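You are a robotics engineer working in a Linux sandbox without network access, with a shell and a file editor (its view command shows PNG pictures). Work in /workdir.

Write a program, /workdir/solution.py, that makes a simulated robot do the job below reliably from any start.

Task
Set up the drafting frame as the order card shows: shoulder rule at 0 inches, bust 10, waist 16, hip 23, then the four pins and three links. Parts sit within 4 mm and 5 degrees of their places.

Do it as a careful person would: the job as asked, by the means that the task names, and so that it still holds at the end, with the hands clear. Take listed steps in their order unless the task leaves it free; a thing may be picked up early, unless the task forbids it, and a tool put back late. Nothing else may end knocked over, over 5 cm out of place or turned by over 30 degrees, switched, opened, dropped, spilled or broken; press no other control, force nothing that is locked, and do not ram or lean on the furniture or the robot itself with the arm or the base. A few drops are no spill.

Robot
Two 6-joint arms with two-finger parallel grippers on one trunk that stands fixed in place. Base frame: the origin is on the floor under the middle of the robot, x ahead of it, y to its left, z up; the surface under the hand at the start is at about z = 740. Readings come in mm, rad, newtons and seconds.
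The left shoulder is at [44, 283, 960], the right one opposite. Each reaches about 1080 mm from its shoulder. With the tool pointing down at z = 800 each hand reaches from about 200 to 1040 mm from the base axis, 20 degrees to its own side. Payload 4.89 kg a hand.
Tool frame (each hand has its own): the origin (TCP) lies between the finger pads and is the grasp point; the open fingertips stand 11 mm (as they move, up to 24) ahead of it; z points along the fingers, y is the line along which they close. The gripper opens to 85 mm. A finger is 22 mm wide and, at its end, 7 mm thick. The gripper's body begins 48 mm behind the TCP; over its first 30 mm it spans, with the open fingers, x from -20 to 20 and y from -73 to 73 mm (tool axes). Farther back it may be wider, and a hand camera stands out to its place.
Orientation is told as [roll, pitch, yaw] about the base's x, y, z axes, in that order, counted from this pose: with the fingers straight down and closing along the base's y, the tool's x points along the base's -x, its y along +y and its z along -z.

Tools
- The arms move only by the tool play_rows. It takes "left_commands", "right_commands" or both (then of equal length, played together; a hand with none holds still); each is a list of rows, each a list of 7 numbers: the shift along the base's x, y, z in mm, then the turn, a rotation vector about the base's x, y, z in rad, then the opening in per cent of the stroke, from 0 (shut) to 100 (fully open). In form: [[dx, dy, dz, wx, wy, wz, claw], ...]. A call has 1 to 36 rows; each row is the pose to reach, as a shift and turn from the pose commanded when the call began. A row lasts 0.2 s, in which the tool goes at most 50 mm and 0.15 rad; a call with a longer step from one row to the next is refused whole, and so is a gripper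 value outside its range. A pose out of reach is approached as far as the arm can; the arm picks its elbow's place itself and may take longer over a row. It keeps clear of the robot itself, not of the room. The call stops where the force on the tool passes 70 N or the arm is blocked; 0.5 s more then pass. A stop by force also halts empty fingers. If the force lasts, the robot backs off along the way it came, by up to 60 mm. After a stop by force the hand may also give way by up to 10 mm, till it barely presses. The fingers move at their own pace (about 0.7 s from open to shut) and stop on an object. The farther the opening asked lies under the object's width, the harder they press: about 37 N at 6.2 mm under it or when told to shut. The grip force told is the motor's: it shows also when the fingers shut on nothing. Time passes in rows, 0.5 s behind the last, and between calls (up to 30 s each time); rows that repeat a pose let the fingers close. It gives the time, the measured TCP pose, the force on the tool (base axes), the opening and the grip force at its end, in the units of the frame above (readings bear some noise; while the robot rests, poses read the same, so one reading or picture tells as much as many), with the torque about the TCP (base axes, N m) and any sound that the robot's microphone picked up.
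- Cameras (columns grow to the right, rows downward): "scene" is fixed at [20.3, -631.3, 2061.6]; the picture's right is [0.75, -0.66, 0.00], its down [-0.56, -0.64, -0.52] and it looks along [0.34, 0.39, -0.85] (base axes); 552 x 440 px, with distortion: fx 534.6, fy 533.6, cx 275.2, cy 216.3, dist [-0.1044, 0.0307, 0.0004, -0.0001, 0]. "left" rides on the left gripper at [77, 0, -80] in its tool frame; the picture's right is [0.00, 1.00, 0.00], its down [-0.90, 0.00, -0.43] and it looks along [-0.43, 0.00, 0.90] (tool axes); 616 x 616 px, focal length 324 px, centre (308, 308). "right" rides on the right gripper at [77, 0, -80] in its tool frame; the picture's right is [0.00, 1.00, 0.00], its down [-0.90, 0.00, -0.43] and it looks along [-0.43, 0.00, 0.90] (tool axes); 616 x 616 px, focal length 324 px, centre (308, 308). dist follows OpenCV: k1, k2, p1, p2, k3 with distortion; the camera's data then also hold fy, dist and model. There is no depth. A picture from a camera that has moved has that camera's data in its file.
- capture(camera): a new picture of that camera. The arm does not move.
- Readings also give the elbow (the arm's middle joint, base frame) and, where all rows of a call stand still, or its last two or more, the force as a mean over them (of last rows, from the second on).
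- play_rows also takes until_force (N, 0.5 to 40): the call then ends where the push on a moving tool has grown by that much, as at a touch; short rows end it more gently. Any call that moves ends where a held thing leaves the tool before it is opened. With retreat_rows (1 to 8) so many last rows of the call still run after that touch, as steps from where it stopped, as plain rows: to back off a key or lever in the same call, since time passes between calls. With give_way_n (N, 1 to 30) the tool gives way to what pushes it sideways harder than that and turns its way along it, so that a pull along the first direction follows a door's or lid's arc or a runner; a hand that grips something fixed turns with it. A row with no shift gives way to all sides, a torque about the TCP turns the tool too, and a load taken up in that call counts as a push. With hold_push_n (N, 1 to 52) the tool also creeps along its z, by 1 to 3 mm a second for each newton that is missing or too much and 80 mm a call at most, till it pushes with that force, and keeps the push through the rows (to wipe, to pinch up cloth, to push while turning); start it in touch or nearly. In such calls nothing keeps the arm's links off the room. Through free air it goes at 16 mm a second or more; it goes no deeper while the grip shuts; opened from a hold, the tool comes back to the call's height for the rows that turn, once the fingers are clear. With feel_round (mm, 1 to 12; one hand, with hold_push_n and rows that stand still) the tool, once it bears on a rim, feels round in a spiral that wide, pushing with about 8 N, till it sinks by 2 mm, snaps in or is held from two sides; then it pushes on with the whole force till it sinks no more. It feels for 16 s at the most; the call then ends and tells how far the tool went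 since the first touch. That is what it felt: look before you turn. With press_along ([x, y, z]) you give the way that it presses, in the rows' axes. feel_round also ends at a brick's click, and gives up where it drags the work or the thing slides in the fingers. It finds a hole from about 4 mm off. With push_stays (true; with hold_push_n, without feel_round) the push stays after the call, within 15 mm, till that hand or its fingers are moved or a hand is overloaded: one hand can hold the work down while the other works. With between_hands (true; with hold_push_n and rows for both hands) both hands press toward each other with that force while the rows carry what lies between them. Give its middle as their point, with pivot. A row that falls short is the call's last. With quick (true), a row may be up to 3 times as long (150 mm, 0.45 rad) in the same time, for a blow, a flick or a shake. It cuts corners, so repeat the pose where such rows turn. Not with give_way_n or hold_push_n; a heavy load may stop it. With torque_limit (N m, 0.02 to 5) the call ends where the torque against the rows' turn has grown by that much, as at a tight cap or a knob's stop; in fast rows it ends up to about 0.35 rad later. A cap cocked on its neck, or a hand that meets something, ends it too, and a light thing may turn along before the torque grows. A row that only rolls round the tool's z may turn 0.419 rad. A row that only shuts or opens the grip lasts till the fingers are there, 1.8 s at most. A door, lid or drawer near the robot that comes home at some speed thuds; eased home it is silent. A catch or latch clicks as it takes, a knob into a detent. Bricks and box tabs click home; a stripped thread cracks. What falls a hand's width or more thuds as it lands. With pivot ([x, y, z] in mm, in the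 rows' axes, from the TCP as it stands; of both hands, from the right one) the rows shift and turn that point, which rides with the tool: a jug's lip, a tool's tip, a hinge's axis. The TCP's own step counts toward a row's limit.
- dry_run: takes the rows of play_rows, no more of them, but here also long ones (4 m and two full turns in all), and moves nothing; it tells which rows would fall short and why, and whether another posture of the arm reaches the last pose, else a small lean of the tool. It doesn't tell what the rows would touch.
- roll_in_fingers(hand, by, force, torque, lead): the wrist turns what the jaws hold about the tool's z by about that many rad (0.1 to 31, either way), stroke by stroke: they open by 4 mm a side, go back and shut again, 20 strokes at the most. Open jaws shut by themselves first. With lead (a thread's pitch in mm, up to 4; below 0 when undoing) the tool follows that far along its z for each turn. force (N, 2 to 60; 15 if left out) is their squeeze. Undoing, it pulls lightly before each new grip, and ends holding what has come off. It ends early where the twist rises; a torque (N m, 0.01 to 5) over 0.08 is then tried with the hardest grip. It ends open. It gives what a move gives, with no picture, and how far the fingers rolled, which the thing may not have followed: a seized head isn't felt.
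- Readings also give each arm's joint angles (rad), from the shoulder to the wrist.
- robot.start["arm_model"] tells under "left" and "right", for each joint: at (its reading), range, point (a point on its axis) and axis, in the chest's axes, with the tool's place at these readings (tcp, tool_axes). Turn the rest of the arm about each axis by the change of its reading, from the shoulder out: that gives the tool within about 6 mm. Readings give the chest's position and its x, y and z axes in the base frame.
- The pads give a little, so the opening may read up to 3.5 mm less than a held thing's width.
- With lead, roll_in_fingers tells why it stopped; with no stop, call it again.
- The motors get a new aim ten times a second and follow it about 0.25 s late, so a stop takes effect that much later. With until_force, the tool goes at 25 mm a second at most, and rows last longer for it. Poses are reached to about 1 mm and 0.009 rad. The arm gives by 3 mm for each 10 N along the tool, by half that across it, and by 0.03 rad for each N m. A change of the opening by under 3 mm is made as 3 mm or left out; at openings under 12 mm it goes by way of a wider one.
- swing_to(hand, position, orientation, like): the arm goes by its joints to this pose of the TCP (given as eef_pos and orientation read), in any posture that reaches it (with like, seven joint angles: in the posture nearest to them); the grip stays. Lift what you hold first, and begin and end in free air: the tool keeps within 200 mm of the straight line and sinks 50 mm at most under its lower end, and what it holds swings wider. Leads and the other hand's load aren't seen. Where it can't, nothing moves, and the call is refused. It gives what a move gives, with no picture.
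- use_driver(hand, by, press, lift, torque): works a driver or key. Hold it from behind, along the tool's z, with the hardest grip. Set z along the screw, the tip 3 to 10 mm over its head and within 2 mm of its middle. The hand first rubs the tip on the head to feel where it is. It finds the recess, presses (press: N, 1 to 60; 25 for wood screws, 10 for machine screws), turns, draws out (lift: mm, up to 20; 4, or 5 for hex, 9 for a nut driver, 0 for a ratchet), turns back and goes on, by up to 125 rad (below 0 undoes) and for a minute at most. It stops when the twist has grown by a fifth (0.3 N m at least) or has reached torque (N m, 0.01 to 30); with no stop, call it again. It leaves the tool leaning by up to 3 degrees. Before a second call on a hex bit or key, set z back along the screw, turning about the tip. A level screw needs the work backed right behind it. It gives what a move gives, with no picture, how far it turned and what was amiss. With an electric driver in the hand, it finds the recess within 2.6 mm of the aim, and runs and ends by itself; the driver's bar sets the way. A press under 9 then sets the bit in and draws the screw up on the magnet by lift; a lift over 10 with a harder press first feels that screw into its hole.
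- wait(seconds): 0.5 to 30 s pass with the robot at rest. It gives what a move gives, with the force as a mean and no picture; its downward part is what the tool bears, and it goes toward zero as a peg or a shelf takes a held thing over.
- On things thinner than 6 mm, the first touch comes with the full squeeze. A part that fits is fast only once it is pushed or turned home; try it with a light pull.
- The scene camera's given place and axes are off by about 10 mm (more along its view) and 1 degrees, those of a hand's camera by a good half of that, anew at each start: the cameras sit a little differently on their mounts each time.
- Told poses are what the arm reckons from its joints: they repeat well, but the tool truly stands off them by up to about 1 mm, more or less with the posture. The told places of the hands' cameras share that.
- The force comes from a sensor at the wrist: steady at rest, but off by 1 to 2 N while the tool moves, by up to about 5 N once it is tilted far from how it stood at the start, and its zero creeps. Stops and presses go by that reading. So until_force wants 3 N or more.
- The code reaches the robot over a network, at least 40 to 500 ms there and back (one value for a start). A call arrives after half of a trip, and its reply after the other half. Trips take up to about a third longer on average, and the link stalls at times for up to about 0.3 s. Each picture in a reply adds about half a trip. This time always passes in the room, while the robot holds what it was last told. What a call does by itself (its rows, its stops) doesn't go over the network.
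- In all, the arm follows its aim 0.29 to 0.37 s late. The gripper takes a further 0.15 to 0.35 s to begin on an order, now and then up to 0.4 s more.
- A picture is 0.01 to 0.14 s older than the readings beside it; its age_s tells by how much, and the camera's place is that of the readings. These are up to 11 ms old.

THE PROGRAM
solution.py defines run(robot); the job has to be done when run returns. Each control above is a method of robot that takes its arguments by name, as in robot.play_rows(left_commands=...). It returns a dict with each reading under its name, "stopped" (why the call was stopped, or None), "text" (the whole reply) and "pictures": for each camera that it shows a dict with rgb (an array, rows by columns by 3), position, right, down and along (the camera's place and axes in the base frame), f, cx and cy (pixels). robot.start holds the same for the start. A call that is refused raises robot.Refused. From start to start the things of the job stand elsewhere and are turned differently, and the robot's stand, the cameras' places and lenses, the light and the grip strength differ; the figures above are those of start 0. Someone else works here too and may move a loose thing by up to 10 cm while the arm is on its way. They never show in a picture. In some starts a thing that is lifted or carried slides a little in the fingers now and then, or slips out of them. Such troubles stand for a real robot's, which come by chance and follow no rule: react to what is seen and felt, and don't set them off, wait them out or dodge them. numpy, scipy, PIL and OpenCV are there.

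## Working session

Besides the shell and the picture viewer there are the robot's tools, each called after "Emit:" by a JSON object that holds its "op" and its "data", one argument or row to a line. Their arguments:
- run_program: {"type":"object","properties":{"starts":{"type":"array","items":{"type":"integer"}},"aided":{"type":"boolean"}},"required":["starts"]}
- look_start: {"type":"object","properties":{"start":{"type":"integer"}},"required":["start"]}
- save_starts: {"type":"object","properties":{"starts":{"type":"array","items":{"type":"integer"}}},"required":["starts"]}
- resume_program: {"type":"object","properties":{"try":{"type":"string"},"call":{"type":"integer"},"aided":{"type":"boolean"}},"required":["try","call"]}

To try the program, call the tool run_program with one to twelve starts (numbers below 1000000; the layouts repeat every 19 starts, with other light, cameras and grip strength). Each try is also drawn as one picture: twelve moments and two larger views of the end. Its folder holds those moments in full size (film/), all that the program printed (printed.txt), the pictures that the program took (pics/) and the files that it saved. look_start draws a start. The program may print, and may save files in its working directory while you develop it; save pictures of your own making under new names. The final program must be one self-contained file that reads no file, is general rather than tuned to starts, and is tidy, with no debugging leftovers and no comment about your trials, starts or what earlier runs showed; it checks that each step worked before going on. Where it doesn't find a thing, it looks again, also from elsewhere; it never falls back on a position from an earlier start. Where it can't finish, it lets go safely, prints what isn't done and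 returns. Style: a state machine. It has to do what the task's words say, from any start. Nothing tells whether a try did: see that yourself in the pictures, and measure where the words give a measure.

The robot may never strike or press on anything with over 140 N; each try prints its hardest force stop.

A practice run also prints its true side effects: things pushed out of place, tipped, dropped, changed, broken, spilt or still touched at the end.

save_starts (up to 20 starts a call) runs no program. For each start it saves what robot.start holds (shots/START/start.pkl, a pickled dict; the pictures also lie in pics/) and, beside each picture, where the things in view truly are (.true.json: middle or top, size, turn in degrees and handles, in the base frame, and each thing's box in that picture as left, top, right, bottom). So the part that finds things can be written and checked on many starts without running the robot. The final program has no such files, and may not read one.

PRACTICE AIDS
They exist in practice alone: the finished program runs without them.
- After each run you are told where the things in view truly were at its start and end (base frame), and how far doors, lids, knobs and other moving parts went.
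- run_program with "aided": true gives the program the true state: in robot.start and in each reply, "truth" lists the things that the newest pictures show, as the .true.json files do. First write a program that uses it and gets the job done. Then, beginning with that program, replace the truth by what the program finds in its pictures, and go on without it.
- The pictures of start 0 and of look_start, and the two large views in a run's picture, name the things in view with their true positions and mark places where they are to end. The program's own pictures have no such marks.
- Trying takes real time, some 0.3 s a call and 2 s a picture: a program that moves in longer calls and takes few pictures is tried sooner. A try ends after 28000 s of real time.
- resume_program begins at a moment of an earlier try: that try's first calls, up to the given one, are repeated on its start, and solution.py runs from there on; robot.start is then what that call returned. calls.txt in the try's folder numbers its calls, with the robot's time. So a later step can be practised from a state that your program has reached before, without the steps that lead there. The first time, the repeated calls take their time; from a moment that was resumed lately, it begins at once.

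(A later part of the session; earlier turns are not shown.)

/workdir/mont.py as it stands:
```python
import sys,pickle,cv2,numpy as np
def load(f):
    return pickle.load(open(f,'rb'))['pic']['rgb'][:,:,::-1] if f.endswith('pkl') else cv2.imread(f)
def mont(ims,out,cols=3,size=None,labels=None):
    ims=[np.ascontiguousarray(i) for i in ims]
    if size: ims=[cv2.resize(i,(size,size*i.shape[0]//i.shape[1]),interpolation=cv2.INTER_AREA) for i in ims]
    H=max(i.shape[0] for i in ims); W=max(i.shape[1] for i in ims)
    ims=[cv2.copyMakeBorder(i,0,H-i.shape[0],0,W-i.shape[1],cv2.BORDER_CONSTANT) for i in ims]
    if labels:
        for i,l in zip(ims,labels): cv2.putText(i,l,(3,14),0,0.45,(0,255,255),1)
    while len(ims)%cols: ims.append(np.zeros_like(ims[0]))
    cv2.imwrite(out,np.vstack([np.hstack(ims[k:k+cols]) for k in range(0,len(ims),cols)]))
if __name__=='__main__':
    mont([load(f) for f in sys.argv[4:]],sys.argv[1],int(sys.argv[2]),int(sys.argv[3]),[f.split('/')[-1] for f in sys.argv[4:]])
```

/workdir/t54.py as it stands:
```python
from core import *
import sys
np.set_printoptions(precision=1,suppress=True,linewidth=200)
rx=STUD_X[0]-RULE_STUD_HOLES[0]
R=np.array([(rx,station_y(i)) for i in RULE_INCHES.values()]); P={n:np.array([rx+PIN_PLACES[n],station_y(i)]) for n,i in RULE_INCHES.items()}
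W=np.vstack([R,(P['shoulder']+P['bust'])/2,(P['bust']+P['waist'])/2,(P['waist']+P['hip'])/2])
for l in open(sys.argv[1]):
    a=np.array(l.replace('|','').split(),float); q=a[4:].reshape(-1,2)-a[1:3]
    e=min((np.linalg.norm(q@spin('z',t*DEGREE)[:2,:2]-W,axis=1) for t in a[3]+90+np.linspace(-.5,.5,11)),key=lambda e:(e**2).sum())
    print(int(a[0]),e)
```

Emit:
{"op": "run_program", "data": {
  "starts": [251,252,253,254,255,256,257,258,259,260,261,262]
}}

```text
start 251: the program ran to its end; ended at 449 s after 283 calls; force stops 0; side effects: none; picture: runs/031_start251/film.png
truly, at the start (base frame, mm): drafting board middle [672.0, -38.0, 754.0], turned -89.0 degrees; white shoulder rule middle [681.0, 400.0, 757.0], turned -89.0 degrees; width pin middle [503.0, -557.0, 768.0], turned 88.0 degrees; yellow bust rule middle [678.0, 524.0, 757.0], turned -89.0 degrees; width pin middle [517.0, -605.0, 761.0], turned -145.0 degrees; green waist rule middle [682.0, 338.0, 757.0], turned -89.0 degrees; width pin middle [604.0, -611.0, 761.0], turned 89.0 degrees; blue hip rule middle [680.0, 462.0, 757.0], turned -89.0 degrees; width pin middle [813.0, -605.0, 761.0], turned -154.0 degrees; long link middle [629.0, -416.0, 760.0], turned -2.0 degrees; short link middle [627.0, -466.0, 760.0], turned -2.0 degrees; medium link middle [625.0, -516.0, 760.0], turned -2.0 degrees; link board middle [626.0, -494.0, 748.0], turned -92.0 degrees; order card middle [1010.0, -3.0, 873.0], turned -89.0 degrees; rule board middle [680.0, 431.0, 746.0], turned -89.0 degrees
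truly, at the end (base frame, mm): drafting board middle [672.0, -38.0, 754.0], turned -89.0 degrees; white shoulder rule middle [677.0, 254.0, 759.0], turned -89.0 degrees; yellow bust rule middle [679.0, 0.0, 759.0], turned -89.0 degrees; green waist rule middle [681.0, -153.0, 759.0], turned -90.0 degrees; blue hip rule middle [683.0, -330.0, 759.0], turned -89.0 degrees; long link middle [778.0, 128.0, 778.0], turned 102.0 degrees; short link middle [780.0, -75.0, 787.0], turned 72.0 degrees; medium link middle [794.0, -240.0, 778.0], turned -66.0 degrees; link board middle [626.0, -494.0, 748.0], turned -92.0 degrees; rule board middle [680.0, 431.0, 746.0], turned -89.0 degrees
The drafting frame is set up.

start 252: the program ran to its end; ended at 472 s after 270 calls; force stops 0; side effects: none; picture: runs/031_start252/film.png
truly, at the start (base frame, mm): drafting board middle [713.0, -39.0, 754.0], turned -90.0 degrees; white shoulder rule middle [718.0, 402.0, 757.0], turned -90.0 degrees; width pin middle [588.0, -562.0, 768.0], turned 91.0 degrees; yellow bust rule middle [718.0, 526.0, 757.0], turned -90.0 degrees; width pin middle [666.0, -610.0, 761.0], turned 7.0 degrees; green waist rule middle [718.0, 340.0, 757.0], turned -90.0 degrees; width pin middle [722.0, -608.0, 761.0], turned 31.0 degrees; blue hip rule middle [718.0, 464.0, 757.0], turned -90.0 degrees; width pin middle [800.0, -611.0, 761.0], turned -75.0 degrees; long link middle [705.0, -414.0, 760.0], turned 1.0 degrees; short link middle [706.0, -464.0, 760.0], turned 1.0 degrees; medium link middle [707.0, -514.0, 760.0], turned 1.0 degrees; link board middle [707.0, -492.0, 748.0], turned -89.0 degrees; rule board middle [718.0, 433.0, 746.0], turned -90.0 degrees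; order card middle [1016.0, -8.0, 873.0], turned -90.0 degrees
truly, at the end (base frame, mm): drafting board middle [713.0, -39.0, 754.0], turned -90.0 degrees; white shoulder rule middle [719.0, 252.0, 759.0], turned -90.0 degrees; yellow bust rule middle [720.0, -1.0, 759.0], turned -90.0 degrees; green waist rule middle [721.0, -153.0, 759.0], turned -90.0 degrees; blue hip rule middle [723.0, -331.0, 759.0], turned -89.0 degrees; long link middle [819.0, 125.0, 778.0], turned 102.0 degrees; short link middle [821.0, -76.0, 787.0], turned 72.0 degrees; medium link middle [835.0, -241.0, 778.0], turned -66.0 degrees; link board middle [707.0, -492.0, 748.0], turned -89.0 degrees
The drafting frame is set up.

start 253: the program ran to its end; ended at 460 s after 285 calls; force stops 0; side effects: none; picture: runs/031_start253/film.png
truly, at the start (base frame, mm): drafting board middle [708.0, -107.0, 754.0], turned -89.0 degrees; white shoulder rule middle [716.0, 346.0, 757.0], turned -92.0 degrees; width pin middle [580.0, -621.0, 768.0], turned 90.0 degrees; yellow bust rule middle [720.0, 470.0, 757.0], turned -92.0 degrees; width pin middle [640.0, -621.0, 768.0], turned 90.0 degrees; green waist rule middle [714.0, 284.0, 757.0], turned -92.0 degrees; width pin middle [724.0, -660.0, 761.0], turned -40.0 degrees; blue hip rule middle [718.0, 408.0, 757.0], turned -92.0 degrees; width pin middle [760.0, -621.0, 768.0], turned 90.0 degrees; long link middle [700.0, -475.0, 760.0], turned 0.0 degrees; short link middle [659.0, -526.0, 760.0], turned 179.0 degrees; medium link middle [700.0, -575.0, 760.0], turned 0.0 degrees; link board middle [700.0, -553.0, 748.0], turned -90.0 degrees
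truly, at the end (base frame, mm): drafting board middle [708.0, -107.0, 754.0], turned -89.0 degrees; white shoulder rule middle [713.0, 185.0, 759.0], turned -89.0 degrees; yellow bust rule middle [716.0, -69.0, 759.0], turned -89.0 degrees; width pin middle [870.0, -396.0, 776.0], turned 105.0 degrees; green waist rule middle [717.0, -221.0, 759.0], turned -89.0 degrees; blue hip rule middle [719.0, -398.0, 759.0], turned -89.0 degrees; long link middle [815.0, 59.0, 778.0], turned 102.0 degrees; short link middle [816.0, -143.0, 787.0], turned -108.0 degrees; medium link middle [831.0, -308.0, 778.0], turned -66.0 degrees; link board middle [700.0, -553.0, 748.0], turned -90.0 degrees
The drafting frame is set up.

start 254: the program ran to its end; ended at 496 s after 309 calls; force stops 0; side effects: none; picture: runs/031_start254/film.png
truly, at the start (base frame, mm): drafting board middle [652.0, 53.0, 754.0], turned -89.0 degrees; white shoulder rule middle [668.0, 502.0, 757.0], turned -90.0 degrees; width pin middle [556.0, -547.0, 748.0], turned 180.0 degrees; yellow bust rule middle [668.0, 626.0, 757.0], turned -90.0 degrees; width pin middle [593.0, -511.0, 761.0], turned 135.0 degrees; green waist rule middle [713.0, 422.0, 757.0], turned -89.0 degrees; width pin middle [650.0, -471.0, 768.0], turned 90.0 degrees; blue hip rule middle [668.0, 564.0, 757.0], turned -90.0 degrees; width pin middle [695.0, -508.0, 761.0], turned 21.0 degrees; long link middle [650.0, -325.0, 760.0], turned 0.0 degrees; short link middle [650.0, -375.0, 760.0], turned 0.0 degrees; medium link middle [650.0, -425.0, 760.0], turned 0.0 degrees; link board middle [650.0, -403.0, 748.0], turned -90.0 degrees; rule board middle [668.0, 533.0, 746.0], turned -90.0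 degrees; order card middle [954.0, 17.0, 873.0], turned -91.0 degrees
truly, at the end (base frame, mm): drafting board middle [652.0, 53.0, 754.0], turned -89.0 degrees; white shoulder rule middle [655.0, 345.0, 759.0], turned -89.0 degrees; yellow bust rule middle [659.0, 90.0, 759.0], turned -89.0 degrees; width pin middle [784.0, 91.0, 776.0], turned -104.0 degrees; green waist rule middle [661.0, -61.0, 759.0], turned -89.0 degrees; width pin middle [730.0, 346.0, 776.0], turned 157.0 degrees; blue hip rule middle [665.0, -238.0, 759.0], turned -89.0 degrees; long link middle [757.0, 218.0, 778.0], turned -78.0 degrees; short link middle [760.0, 16.0, 787.0], turned 72.0 degrees; medium link middle [776.0, -148.0, 778.0], turned -66.0 degrees; rule board middle [668.0, 534.0, 746.0], turned -90.0 degrees; link board middle [650.0, -403.0, 748.0], turned -90.0 degrees
shoulder rule: it is no longer where it was
The drafting frame is set up.

start 255: the program ran to its end; ended at 534 s after 291 calls; force stops 0; side effects: none; picture: runs/031_start255/film.png
truly, at the start (base frame, mm): drafting board middle [663.0, -50.0, 754.0], turned -87.0 degrees; white shoulder rule middle [668.0, 402.0, 757.0], turned -90.0 degrees; width pin middle [501.0, -653.0, 748.0], turned 0.0 degrees; yellow bust rule middle [668.0, 526.0, 757.0], turned -90.0 degrees; width pin middle [644.0, -610.0, 761.0], turned -147.0 degrees; green waist rule middle [668.0, 340.0, 757.0], turned -90.0 degrees; width pin middle [650.0, -571.0, 768.0], turned 90.0 degrees; blue hip rule middle [668.0, 464.0, 757.0], turned -90.0 degrees; width pin middle [710.0, -571.0, 768.0], turned 90.0 degrees; long link middle [650.0, -425.0, 760.0], turned 0.0 degrees; short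 link middle [650.0, -475.0, 760.0], turned 0.0 degrees; medium link middle [650.0, -525.0, 760.0], turned 0.0 degrees; link board middle [650.0, -503.0, 748.0], turned -90.0 degrees; rule board middle [668.0, 433.0, 746.0], turned -90.0 degrees; order card middle [984.0, -19.0, 873.0], turned -92.0 degrees
truly, at the end (base frame, mm): drafting board middle [663.0, -50.0, 754.0], turned -87.0 degrees; white shoulder rule middle [657.0, 242.0, 759.0], turned -87.0 degrees; yellow bust rule middle [669.0, -12.0, 759.0], turned -87.0 degrees; green waist rule middle [676.0, -164.0, 759.0], turned -87.0 degrees; blue hip rule middle [685.0, -342.0, 759.0], turned -87.0 degrees; long link middle [764.0, 120.0, 778.0], turned 104.0 degrees; short link middle [773.0, -84.0, 787.0], turned 74.0 degrees; medium link middle [793.0, -248.0, 778.0], turned -64.0 degrees; link board middle [650.0, -503.0, 748.0], turned -90.0 degrees; rule board middle [668.0, 433.0, 746.0], turned -90.0 degrees
The drafting frame is set up.

start 256: the program ran to its end; ended at 607 s after 317 calls; force stops 0; side effects: none; picture: runs/031_start256/film.png
truly, at the start (base frame, mm): drafting board middle [766.0, 13.0, 754.0], turned -90.0 degrees; white shoulder rule middle [768.0, 452.0, 757.0], turned -90.0 degrees; width pin middle [630.0, -521.0, 768.0], turned 90.0 degrees; yellow bust rule middle [768.0, 576.0, 757.0], turned -90.0 degrees; width pin middle [690.0, -521.0, 768.0], turned 90.0 degrees; green waist rule middle [768.0, 390.0, 757.0], turned -90.0 degrees; width pin middle [761.0, -561.0, 761.0], turned -142.0 degrees; blue hip rule middle [768.0, 514.0, 757.0], turned -90.0 degrees; width pin middle [899.0, -561.0, 761.0], turned 7.0 degrees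; long link middle [777.0, -369.0, 760.0], turned -7.0 degrees; short link middle [750.0, -425.0, 760.0], turned 0.0 degrees; medium link middle [750.0, -475.0, 760.0], turned 0.0 degrees; link board middle [750.0, -453.0, 748.0], turned -90.0 degrees; rule board middle [768.0, 483.0, 746.0], turned -90.0 degrees
truly, at the end (base frame, mm): drafting board middle [766.0, 13.0, 754.0], turned -90.0 degrees; white shoulder rule middle [774.0, 305.0, 759.0], turned -90.0 degrees; width pin middle [899.0, 50.0, 776.0], turned 134.0 degrees; yellow bust rule middle [774.0, 51.0, 759.0], turned -90.0 degrees; width pin middle [849.0, 305.0, 776.0], turned 150.0 degrees; green waist rule middle [773.0, -102.0, 759.0], turned -90.0 degrees; width pin middle [847.0, -102.0, 776.0], turned -37.0 degrees; blue hip rule middle [773.0, -279.0, 759.0], turned -90.0 degrees; long link middle [874.0, 178.0, 778.0], turned 101.0 degrees; short link middle [873.0, -27.0, 787.0], turned 71.0 degrees; medium link middle [885.0, -191.0, 778.0], turned -67.0 degrees
The drafting frame is set up.

start 257: the program ran to its end; ended at 592 s after 302 calls; force stops 0; side effects: none; picture: runs/031_start257/film.png
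truly, at the start (base frame, mm): drafting board middle [670.0, 17.0, 754.0], turned -90.0 degrees; white shoulder rule middle [668.0, 452.0, 757.0], turned -90.0 degrees; width pin middle [463.0, -495.0, 748.0], turned 84.0 degrees; yellow bust rule middle [668.0, 576.0, 757.0], turned -90.0 degrees; width pin middle [621.0, -595.0, 748.0], turned -179.0 degrees; green waist rule middle [668.0, 390.0, 757.0], turned -90.0 degrees; width pin middle [679.0, -515.0, 768.0], turned 87.0 degrees; blue hip rule middle [668.0, 514.0, 757.0], turned -90.0 degrees; width pin middle [739.0, -518.0, 768.0], turned 87.0 degrees; long link middle [687.0, -369.0, 760.0], turned -3.0 degrees; short link middle [684.0, -419.0, 760.0], turned -3.0 degrees; medium link middle [682.0, -469.0, 760.0], turned -3.0 degrees; link board middle [683.0, -447.0, 748.0], turned -93.0 degrees; rule board middle [668.0, 483.0, 746.0], turned -90.0 degrees
truly, at the end (base frame, mm): drafting board middle [670.0, 17.0, 754.0], turned -90.0 degrees; white shoulder rule middle [678.0, 309.0, 759.0], turned -90.0 degrees; yellow bust rule middle [678.0, 55.0, 759.0], turned -90.0 degrees; width pin middle [829.0, -274.0, 776.0], turned 15.0 degrees; green waist rule middle [677.0, -97.0, 759.0], turned -90.0 degrees; width pin middle [804.0, 55.0, 776.0], turned 133.0 degrees; blue hip rule middle [677.0, -275.0, 759.0], turned -90.0 degrees; width pin middle [752.0, 310.0, 776.0], turned 148.0 degrees; long link middle [778.0, 183.0, 778.0], turned 101.0 degrees; short link middle [778.0, -21.0, 787.0], turned 71.0 degrees; medium link middle [791.0, -186.0, 778.0], turned -67.0 degrees; rule board middle [668.0, 483.0, 746.0], turned -90.0 degrees; link board middle [683.0, -447.0, 748.0],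 turned -93.0 degrees
The drafting frame is set up.

start 258: the program ran to its end; ended at 629 s after 357 calls; force stops 0; side effects: none; picture: runs/031_start258/film.png
truly, at the start (base frame, mm): drafting board middle [810.0, -104.0, 754.0], turned -89.0 degrees; white shoulder rule middle [834.0, 348.0, 757.0], turned -90.0 degrees; width pin middle [680.0, -621.0, 768.0], turned 90.0 degrees; yellow bust rule middle [833.0, 472.0, 757.0], turned -90.0 degrees; width pin middle [720.0, -702.0, 748.0], turned 3.0 degrees; green waist rule middle [834.0, 286.0, 757.0], turned -90.0 degrees; width pin middle [768.0, -660.0, 761.0], turned -98.0 degrees; blue hip rule middle [833.0, 410.0, 757.0], turned -90.0 degrees; long link middle [800.0, -475.0, 760.0], turned 0.0 degrees; short link middle [800.0, -525.0, 760.0], turned 0.0 degrees; medium link middle [800.0, -575.0, 760.0], turned 0.0 degrees; link board middle [800.0, -553.0, 748.0], turned -90.0 degrees
truly, at the end (base frame, mm): drafting board middle [810.0, -104.0, 754.0], turned -89.0 degrees; white shoulder rule middle [814.0, 188.0, 759.0], turned -89.0 degrees; width pin middle [888.0, 188.0, 776.0], turned 151.0 degrees; yellow bust rule middle [817.0, -66.0, 759.0], turned -89.0 degrees; green waist rule middle [820.0, -218.0, 759.0], turned -89.0 degrees; width pin middle [943.0, -65.0, 776.0], turned 8.0 degrees; blue hip rule middle [822.0, -396.0, 759.0], turned -89.0 degrees; long link middle [916.0, 61.0, 778.0], turned 102.0 degrees; short link middle [918.0, -141.0, 787.0], turned -107.0 degrees; medium link middle [934.0, -306.0, 778.0], turned -66.0 degrees
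medium link: it is no longer where it was
The drafting frame is set up.

start 259: the program ran to its end; ended at 553 s after 332 calls; force stops 0; side effects: none; picture: runs/031_start259/film.png
truly, at the start (base frame, mm): drafting board middle [717.0, 48.0, 754.0], turned -90.0 degrees; white shoulder rule middle [706.0, 488.0, 757.0], turned -89.0 degrees; width pin middle [582.0, -545.0, 748.0], turned -3.0 degrees; yellow bust rule middle [691.0, 609.0, 757.0], turned 96.0 degrees; width pin middle [660.0, -478.0, 768.0], turned 89.0 degrees; green waist rule middle [707.0, 426.0, 757.0], turned -89.0 degrees; width pin middle [708.0, -548.0, 748.0], turned -2.0 degrees; blue hip rule middle [706.0, 550.0, 757.0], turned -89.0 degrees; width pin middle [780.0, -481.0, 768.0], turned 89.0 degrees; long link middle [723.0, -334.0, 760.0], turned -1.0 degrees; short link middle [722.0, -384.0, 760.0], turned -1.0 degrees; medium link middle [721.0, -434.0, 760.0], turned -1.0 degrees; link board middle [721.0, -412.0, 748.0], turned -91.0 degrees
truly, at the end (base frame, mm): drafting board middle [717.0, 48.0, 754.0], turned -90.0 degrees; white shoulder rule middle [726.0, 341.0, 759.0], turned -90.0 degrees; yellow bust rule middle [725.0, 87.0, 759.0], turned -90.0 degrees; width pin middle [851.0, 88.0, 776.0], turned 134.0 degrees; green waist rule middle [724.0, -66.0, 759.0], turned -90.0 degrees; blue hip rule middle [723.0, -244.0, 759.0], turned -90.0 degrees; width pin middle [801.0, 340.0, 776.0], turned 149.0 degrees; long link middle [826.0, 214.0, 778.0], turned 101.0 degrees; short link middle [825.0, 10.0, 787.0], turned 72.0 degrees; medium link middle [837.0, -156.0, 778.0], turned -67.0 degrees; rule board middle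 [706.0, 519.0, 746.0], turned -89.0 degrees
waist pin: it is no longer where it was
The drafting frame is set up.

start 260: the program ran to its end; ended at 718 s after 437 calls; force stops 0; side effects: none; picture: runs/031_start260/film.png
truly, at the start (base frame, mm): drafting board middle [755.0, -93.0, 754.0], turned -91.0 degrees; white shoulder rule middle [768.0, 352.0, 757.0], turned -90.0 degrees; width pin middle [646.0, -632.0, 768.0], turned 94.0 degrees; yellow bust rule middle [737.0, 505.0, 755.0], turned -83.0 degrees; width pin middle [706.0, -627.0, 768.0], turned 94.0 degrees; green waist rule middle [768.0, 290.0, 757.0], turned -90.0 degrees; width pin middle [758.0, -708.0, 748.0], turned -171.0 degrees; blue hip rule middle [768.0, 414.0, 757.0], turned -90.0 degrees; width pin middle [825.0, -619.0, 768.0], turned 94.0 degrees; long link middle [788.0, -482.0, 760.0], turned -174.0 degrees; short link middle [759.0, -527.0, 760.0], turned 4.0 degrees; medium link middle [762.0, -577.0, 760.0], turned 4.0 degrees; link board middle [761.0, -555.0, 748.0], turned -86.0 degrees
truly, at the end (base frame, mm): drafting board middle [755.0, -93.0, 754.0], turned -91.0 degrees; white shoulder rule middle [768.0, 198.0, 759.0], turned -91.0 degrees; width pin middle [889.0, -58.0, 776.0], turned 133.0 degrees; yellow bust rule middle [763.0, -55.0, 759.0], turned -91.0 degrees; width pin middle [843.0, 197.0, 776.0], turned 163.0 degrees; green waist rule middle [760.0, -209.0, 759.0], turned -92.0 degrees; width pin middle [835.0, -211.0, 776.0], turned -47.0 degrees; blue hip rule middle [756.0, -386.0, 759.0], turned -91.0 degrees; width pin middle [907.0, -389.0, 776.0], turned -65.0 degrees; long link middle [866.0, 70.0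, 778.0], turned -80.0 degrees; short link middle [861.0, -135.0, 787.0], turned 71.0 degrees; medium link middle [871.0, -300.0, 778.0], turned -68.0 degrees
hip rule: the fingers did not close on it
shoulder pin: stopped in row 25 (right hand): the held thing left the tool; the commanded pose is now the measured one
waist pin: stopped in row 5 (right hand): the held thing left the tool; the commanded pose is now the measured one
The drafting frame is set up.

start 261: the program ran to its end; ended at 895 s after 527 calls; force stops 0; side effects: none; picture: runs/031_start261/film.png
truly, at the start (base frame, mm): drafting board middle [678.0, 63.0, 754.0], turned -90.0 degrees; white shoulder rule middle [668.0, 502.0, 757.0], turned -90.0 degrees; width pin middle [501.0, -533.0, 748.0], turned -4.0 degrees; yellow bust rule middle [668.0, 626.0, 757.0], turned -90.0 degrees; width pin middle [553.0, -535.0, 748.0], turned 5.0 degrees; green waist rule middle [668.0, 440.0, 757.0], turned -90.0 degrees; width pin middle [640.0, -463.0, 768.0], turned 89.0 degrees; blue hip rule middle [668.0, 564.0, 757.0], turned -90.0 degrees; width pin middle [785.0, -511.0, 761.0], turned 21.0 degrees; long link middle [642.0, -317.0, 760.0], turned -1.0 degrees; short link middle [641.0, -367.0, 760.0], turned -1.0 degrees; medium link middle [641.0, -417.0, 760.0], turned -1.0 degrees; rule board middle [668.0, 533.0, 746.0], turned -90.0 degrees; link board middle [641.0, -395.0, 748.0], turned -91.0 degrees
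truly, at the end (base frame, mm): drafting board middle [678.0, 63.0, 754.0], turned -90.0 degrees; white shoulder rule middle [683.0, 355.0, 759.0], turned -90.0 degrees; width pin middle [761.0, -52.0, 776.0], turned -176.0 degrees; yellow bust rule middle [685.0, 100.0, 759.0], turned -90.0 degrees; width pin middle [839.0, -226.0, 776.0], turned -106.0 degrees; green waist rule middle [686.0, -52.0, 759.0], turned -90.0 degrees; blue hip rule middle [687.0, -228.0, 759.0], turned -89.0 degrees; long link middle [783.0, 228.0, 778.0], turned -78.0 degrees; short link middle [786.0, 26.0, 787.0], turned 72.0 degrees; medium link middle [799.0, -138.0, 778.0], turned -66.0 degrees; rule board middle [668.0, 533.0, 746.0], turned -90.0 degrees; link board middle [641.0, -395.0, 748.0], turned -91.0 degrees
hip rule: stopped in row 5 (left hand): the held thing left the tool; the commanded pose is now the measured one
hip rule: stopped in row 20 (left hand): the held thing left the tool; the commanded pose is now the measured one
shoulder pin: stopped in row 22 (right hand): the held thing left the tool; the commanded pose is now the measured one
bust pin: stopped in row 27 (right hand): the held thing left the tool; the commanded pose is now the measured one
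waist pin: stopped in row 15 (right hand): the held thing left the tool; the commanded pose is now the measured one
The drafting frame is set up.

start 262: the program ran to its end; ended at 580 s after 331 calls; force stops 0; side effects: none; picture: runs/031_start262/film.png
truly, at the start (base frame, mm): drafting board middle [717.0, 58.0, 754.0], turned -91.0 degrees; white shoulder rule middle [718.0, 502.0, 757.0], turned -90.0 degrees; width pin middle [531.0, -448.0, 761.0], turned -19.0 degrees; yellow bust rule middle [718.0, 626.0, 757.0], turned -90.0 degrees; width pin middle [584.0, -511.0, 761.0], turned -56.0 degrees; green waist rule middle [718.0, 440.0, 757.0], turned -90.0 degrees; width pin middle [700.0, -471.0, 768.0], turned 90.0 degrees; blue hip rule middle [718.0, 564.0, 757.0], turned -90.0 degrees; width pin middle [760.0, -471.0, 768.0], turned 90.0 degrees; long link middle [700.0, -325.0, 760.0], turned 0.0 degrees; short link middle [700.0, -375.0, 760.0], turned 0.0 degrees; medium link middle [700.0, -425.0, 760.0], turned 0.0 degrees; link board middle [700.0, -403.0, 748.0], turned -90.0 degrees; rule board middle [718.0, 533.0, 746.0], turned -90.0 degrees
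truly, at the end (base frame, mm): drafting board middle [717.0, 58.0, 754.0], turned -91.0 degrees; white shoulder rule middle [729.0, 350.0, 759.0], turned -91.0 degrees; yellow bust rule middle [725.0, 96.0, 759.0], turned -91.0 degrees; green waist rule middle [722.0, -56.0, 759.0], turned -91.0 degrees; width pin middle [851.0, 93.0, 776.0], turned 128.0 degrees; blue hip rule middle [719.0, -234.0, 759.0], turned -91.0 degrees; width pin middle [804.0, 349.0, 776.0], turned 147.0 degrees; long link middle [828.0, 221.0, 778.0], turned 101.0 degrees; short link middle [824.0, 18.0, 787.0], turned 70.0 degrees; medium link middle [833.0, -148.0, 778.0], turned -68.0 degrees; rule board middle [718.0, 533.0, 746.0], turned -90.0 degrees
waist rule: the fingers did not close on it
The drafting frame is set up.
```

```bash
cd /workdir; cp tmp/ends.txt tmp/ends_029_030.txt; cat > tmp/ends.txt <<'E'
251 672 -38 -89 | 677 254 679 0 681 -153 683 -330 | 778 128 780 -75 794 -240
252 713 -39 -90 | 719 252 720 -1 721 -153 723 -331 | 819 125 821 -76 835 -241
253 708 -107 -89 | 713 185 716 -69 717 -221 719 -398 | 815 59 816 -143 831 -308
254 652 53 -89 | 655 345 659 90 661 -61 665 -238 | 757 218 760 16 776 -148
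255 663 -50 -87 | 657 242 669 -12 676 -164 685 -342 | 764 120 773 -84 793 -248
256 766 13 -90 | 774 305 774 51 773 -102 773 -279 | 874 178 873 -27 885 -191
257 670 17 -90 | 678 309 678 55 677 -97 677 -275 | 778 183 778 -21 791 -186
258 810 -104 -89 | 814 188 817 -66 820 -218 822 -396 | 916 61 918 -141 934 -306
259 717 48 -90 | 726 341 725 87 724 -66 723 -244 | 826 214 825 10 837 -156
260 755 -93 -91 | 768 198 763 -55 760 -209 756 -386 | 866 70 861 -135 871 -300
261 678 63 -90 | 683 355 685 100 686 -52 687 -228 | 783 228 786 26 799 -138
262 717 58 -91 | 729 350 725 96 722 -56 719 -234 | 828 221 824 18 833 -148
E
python3 t54.py tmp/ends.txt; python3 lastpics.py 031
```

```text
251 [0.7 0.2 0.9 0.5 0.3 0.  0.4]
252 [1.3 0.2 0.3 0.6 1.9 0.4 0.5]
253 [0.7 1.  0.5 1.1 1.2 1.  1.1]
254 [0.3 1.2 0.3 1.4 1.8 0.6 0.6]
255 [0.4 0.6 0.3 1.  1.3 1.2 0.7]
256 [0.4 0.5 0.7 0.6 0.3 1.6 0.7]
257 [0.6 0.6 0.5 0.4 1.  0.4 0.7]
258 [0.7 0.2 1.  0.5 1.7 0.4 1. ]
259 [1.1 1.  0.3 0.4 1.5 0.7 0.6]
260 [1.3 0.3 1.6 0.8 0.5 1.6 1.2]
261 [0.4 1.2 0.8 1.1 1.7 0.4 1.5]
262 [1.  0.1 0.5 0.3 0.3 0.2 0.6]
```

View /workdir/tmp/m.png

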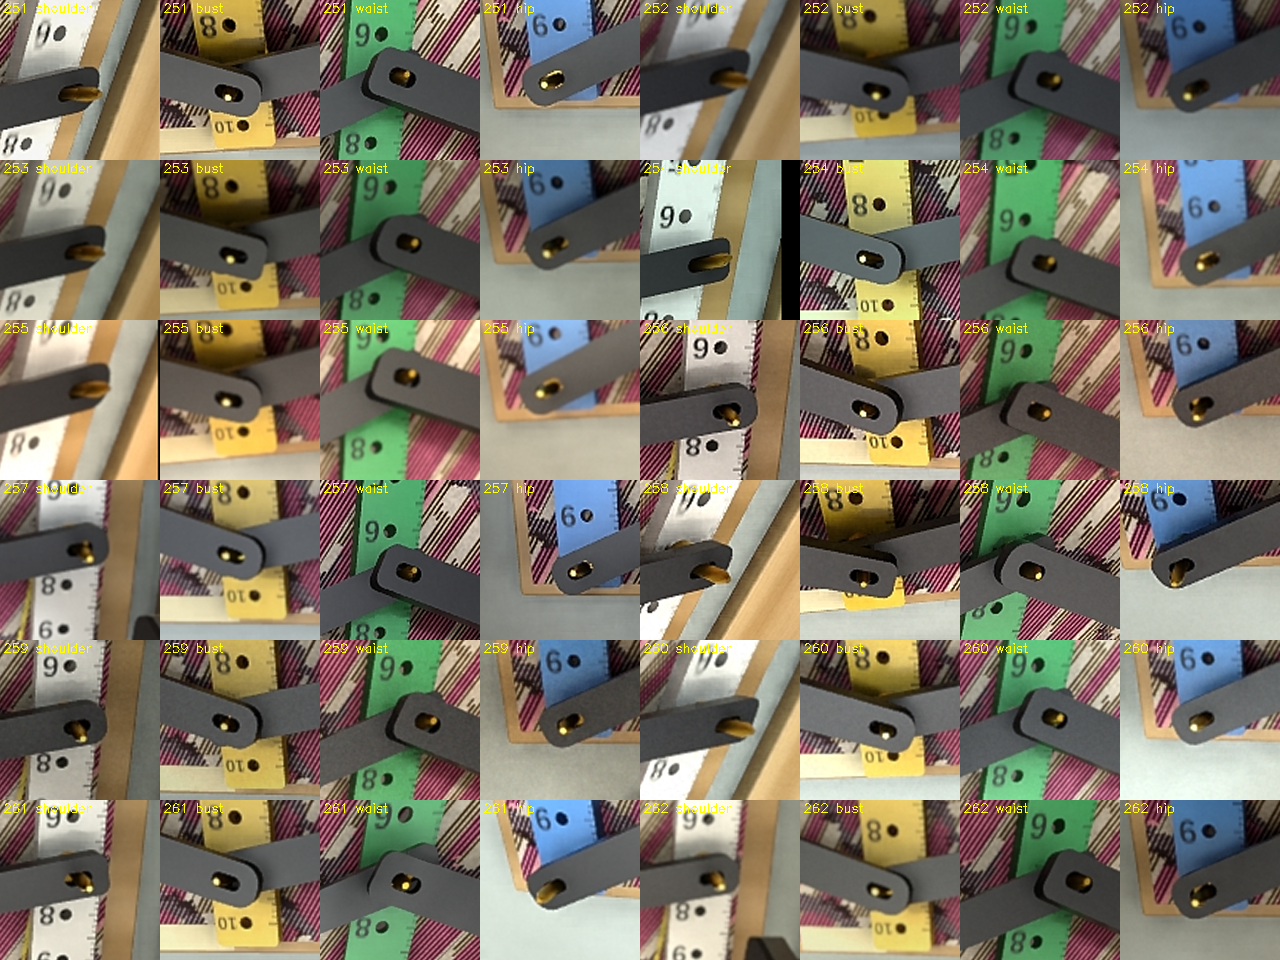

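```bash
cd /workdir && cmp solution.py tmp/solution_029.py && echo same && python3 -m py_compile solution.py && wc -l solution.py && grep -nEi "open\(|imwrite|imread|pickle|np\.load|np\.save|truth|debug|trial|todo|\.save\(" solution.py; echo "--- comments mentioning starts/runs"; grep -nEi "#.*(start [0-9]|run [0-9]|earlier run|tried|tuned)" solution.py; echo "--- prints"; grep -n "print(" solution.py; echo '--- head'; sed -n 1,40p solution.py
```

```text
same
2472 solution.py
--- comments mentioning starts/runs
--- prints
1016:def footprint(part, pose, narrower=0.0):
1145:        points = footprint(part, pose, narrower=1.5)
1167:                or footprint(part, within)[:, 0].min() > STUD_X[1])
1643:            heights = bench.floor_under(footprint(part, pose @ shift(y=-6)), [part])
1644:            heights = np.maximum(heights, bench.floor_under(footprint(part, pose @ shift(y=6)), [part]))
1718:            bottom = footprint(part, part.pose, narrower=2.5)
1906:                print(f"{self.step.name if self.step else state.name.lower()}: {trouble}")
2429:            print(f"recover: {trouble}")
2465:            print(f"The arm stays where it is: {trouble}")
2468:        print("Not done: " + ", ".join(left) if left else "The drafting frame is set up.")
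--- head
"""Set up the drafting frame: four rules on their studs, four pins, three links.

Lengths are in mm and angles in rad.  A pose is a 4 x 4 matrix in the base frame.
The board's own x runs along the rules, away from the robot; its y runs to the left.
"""
import contextlib
import copy
import functools
import itertools
from collections import namedtuple
from enum import Enum, auto

import cv2
import numpy as np
from scipy.optimize import least_squares, linprog
from scipy.spatial.transform import Rotation

INCH = 25.4
DEGREE = np.pi / 180

# The order card: each rule's inch mark on the board and the hole that takes its pin,
# then the links with the rules that they join and the layer in which they lie.
RULE_INCHES = {"shoulder": 0, "bust": 10, "waist": 16, "hip": 23}
RULE_HOLES = {"shoulder": 7, "bust": 9, "waist": 7, "hip": 10}
LINK_ORDER = (("long", "shoulder", "bust", 0), ("medium", "waist", "hip", 0),
              ("short", "bust", "waist", 1))

NOMINAL_TABLE = 740.0
TABLE_FRONT = -225.0
BOARD_SIZE = (355.0, 665.0, 14.0)
CLOTH_X, CLOTH_Y = (-95.4, 174.5), (-325.5, 314.6)
SCALE_X, SCALE_Y = (-175.5, -157.4), (-304.8, 304.8)
STUD_X, STUD_HEIGHT = (-146.4, -108.3), 15.0
RULE_SIZE = (327.0, 32.0, 10.0)
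RULE_STUD_HOLES = (-153.8, -115.7)
RULE_PIN_HOLES = {n: -103.0 + n * INCH for n in range(5, 11)}
HOLE_RADIUS = 3.2
LINK_WIDTH, LINK_HEIGHT, LINK_OVERHANG, LINK_SEAT = 20.0, 9.0, 14.0, 4.0
PIN_SHORT, PIN_COLLAR, PIN_LONG, PIN_RADIUS, PIN_SHAFT = 14.5, 5.5, 28.5, 8.0, 6.0
RULE_TRAY_SIZE, LINK_TRAY_SIZE = (350.0, 230.0, 12.0), (310.0, 190.0, 16.0)
```

```bash
cd /workdir && ls | head -50; echo; find . -name printed.txt -newer tmp/solution_029.py | sort | wc -l; find . -name printed.txt | sort | tail -40
```

```text
__pycache__
all_truth.txt
base.py
build.py
core.py
crop.py
dev.py
lastpics.py
ln.sh
log.sh
m1.py
m2.py
m3.py
m4.py
m5.py
m6.py
m7.py
m8.py
mis.sh
mkres.py
mont.py
off.py
pics
pics.py
proto.py
runs
shots
show.py
solution.py
src
start0
stress.py
stress2.py
sub.py
t1.py
t10.py
t11.py
t12.py
t13.py
t14.py
t15.py
t16.py
t17.py
t18.py
t19.py
t2.py
t20.py
t21.py
t22.py
t23.py

36
./runs/028_start219/printed.txt
./runs/028_start221/printed.txt
./runs/028_start222/printed.txt
./runs/028_start226/printed.txt
./runs/029_start227/printed.txt
./runs/029_start228/printed.txt
./runs/029_start229/printed.txt
./runs/029_start230/printed.txt
./runs/029_start231/printed.txt
./runs/029_start232/printed.txt
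./runs/029_start233/printed.txt
./runs/029_start234/printed.txt
./runs/029_start235/printed.txt
./runs/029_start236/printed.txt
./runs/029_start237/printed.txt
./runs/029_start238/printed.txt
./runs/030_start239/printed.txt
./runs/030_start240/printed.txt
./runs/030_start241/printed.txt
./runs/030_start242/printed.txt
./runs/030_start243/printed.txt
./runs/030_start244/printed.txt
./runs/030_start245/printed.txt
./runs/030_start246/printed.txt
./runs/030_start247/printed.txt
./runs/030_start248/printed.txt
./runs/030_start249/printed.txt
./runs/030_start250/printed.txt
./runs/031_start251/printed.txt
./runs/031_start252/printed.txt
./runs/031_start253/printed.txt
./runs/031_start254/printed.txt
./runs/031_start255/printed.txt
./runs/031_start256/printed.txt
./runs/031_start257/printed.txt
./runs/031_start258/printed.txt
./runs/031_start259/printed.txt
./runs/031_start260/printed.txt
./runs/031_start261/printed.txt
./runs/031_start262/printed.txt
```

```bash
cd /workdir && for f in runs/029_*/printed.txt runs/030_*/printed.txt runs/031_*/printed.txt; do sed "s|^|$(basename $(dirname $f)): |" $f; done | grep -v "The drafting frame is set up" | cut -c1-170; echo; echo "set up:"; grep -l "The drafting frame is set up" runs/029_*/printed.txt runs/030_*/printed.txt runs/031_*/printed.txt | wc -l
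```

```text
029_start228: short link: it is no longer where it was
029_start232: shoulder rule: it is no longer where it was
029_start232: shoulder pin: stopped in row 20 (right hand): the held thing left the tool; the commanded pose is now the measured one
029_start233: shoulder rule: it is no longer where it was
029_start233: short link: stopped in row 10 (right hand): the held thing left the tool; the commanded pose is now the measured one
029_start234: waist rule: it is no longer where it was
029_start234: hip pin: stopped in row 13 (right hand): the held thing left the tool; the commanded pose is now the measured one
029_start236: long link: it is no longer where it was
029_start238: hip rule: stopped in row 8 (left hand): the held thing left the tool; the commanded pose is now the measured one
029_start238: hip rule: stopped in row 1 (left hand): the held thing left the tool; the commanded pose is now the measured one
029_start238: waist pin: stopped in row 5 (right hand): the held thing left the tool; the commanded pose is now the measured one
029_start238: hip pin: it is no longer where it was
029_start238: short link: stopped in row 7 (right hand): the held thing left the tool; the commanded pose is now the measured one
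030_start239: hip pin: it is no longer where it was
030_start240: bust pin: stopped in row 18 (right hand): the held thing left the tool; the commanded pose is now the measured one
030_start242: bust pin: stopped in row 17 (right hand): the held thing left the tool; the commanded pose is now the measured one
030_start242: long link: stopped in row 4 (left hand): the held thing left the tool; the commanded pose is now the measured one
030_start242: short link: stopped in row 9 (right hand): the held thing left the tool; the commanded pose is now the measured one
030_start242: short link: stopped in row 5 (right hand): the held thing left the tool; the commanded pose is now the measured one
030_start243: shoulder pin: stopped in row 14 (right hand): the held thing left the tool; the commanded pose is now the measured one
030_start243: bust pin: it sits too much askew in the fingers
030_start248: hip pin: it is no longer where it was
030_start249: medium link: stopped in row 9 (right hand): the held thing left the tool; the commanded pose is now the measured one
030_start250: long link: stopped in row 17 (right hand): the held thing left the tool; the commanded pose is now the measured one
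031_start254: shoulder rule: it is no longer where it was
031_start258: medium link: it is no longer where it was
031_start259: waist pin: it is no longer where it was
031_start260: hip rule: the fingers did not close on it
031_start260: shoulder pin: stopped in row 25 (right hand): the held thing left the tool; the commanded pose is now the measured one
031_start260: waist pin: stopped in row 5 (right hand): the held thing left the tool; the commanded pose is now the measured one
031_start261: hip rule: stopped in row 5 (left hand): the held thing left the tool; the commanded pose is now the measured one
031_start261: hip rule: stopped in row 20 (left hand): the held thing left the tool; the commanded pose is now the measured one
031_start261: shoulder pin: stopped in row 22 (right hand): the held thing left the tool; the commanded pose is now the measured one
031_start261: bust pin: stopped in row 27 (right hand): the held thing left the tool; the commanded pose is now the measured one
031_start261: waist pin: stopped in row 15 (right hand): the held thing left the tool; the commanded pose is now the measured one
031_start262: waist rule: the fingers did not close on it

set up:
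36
```

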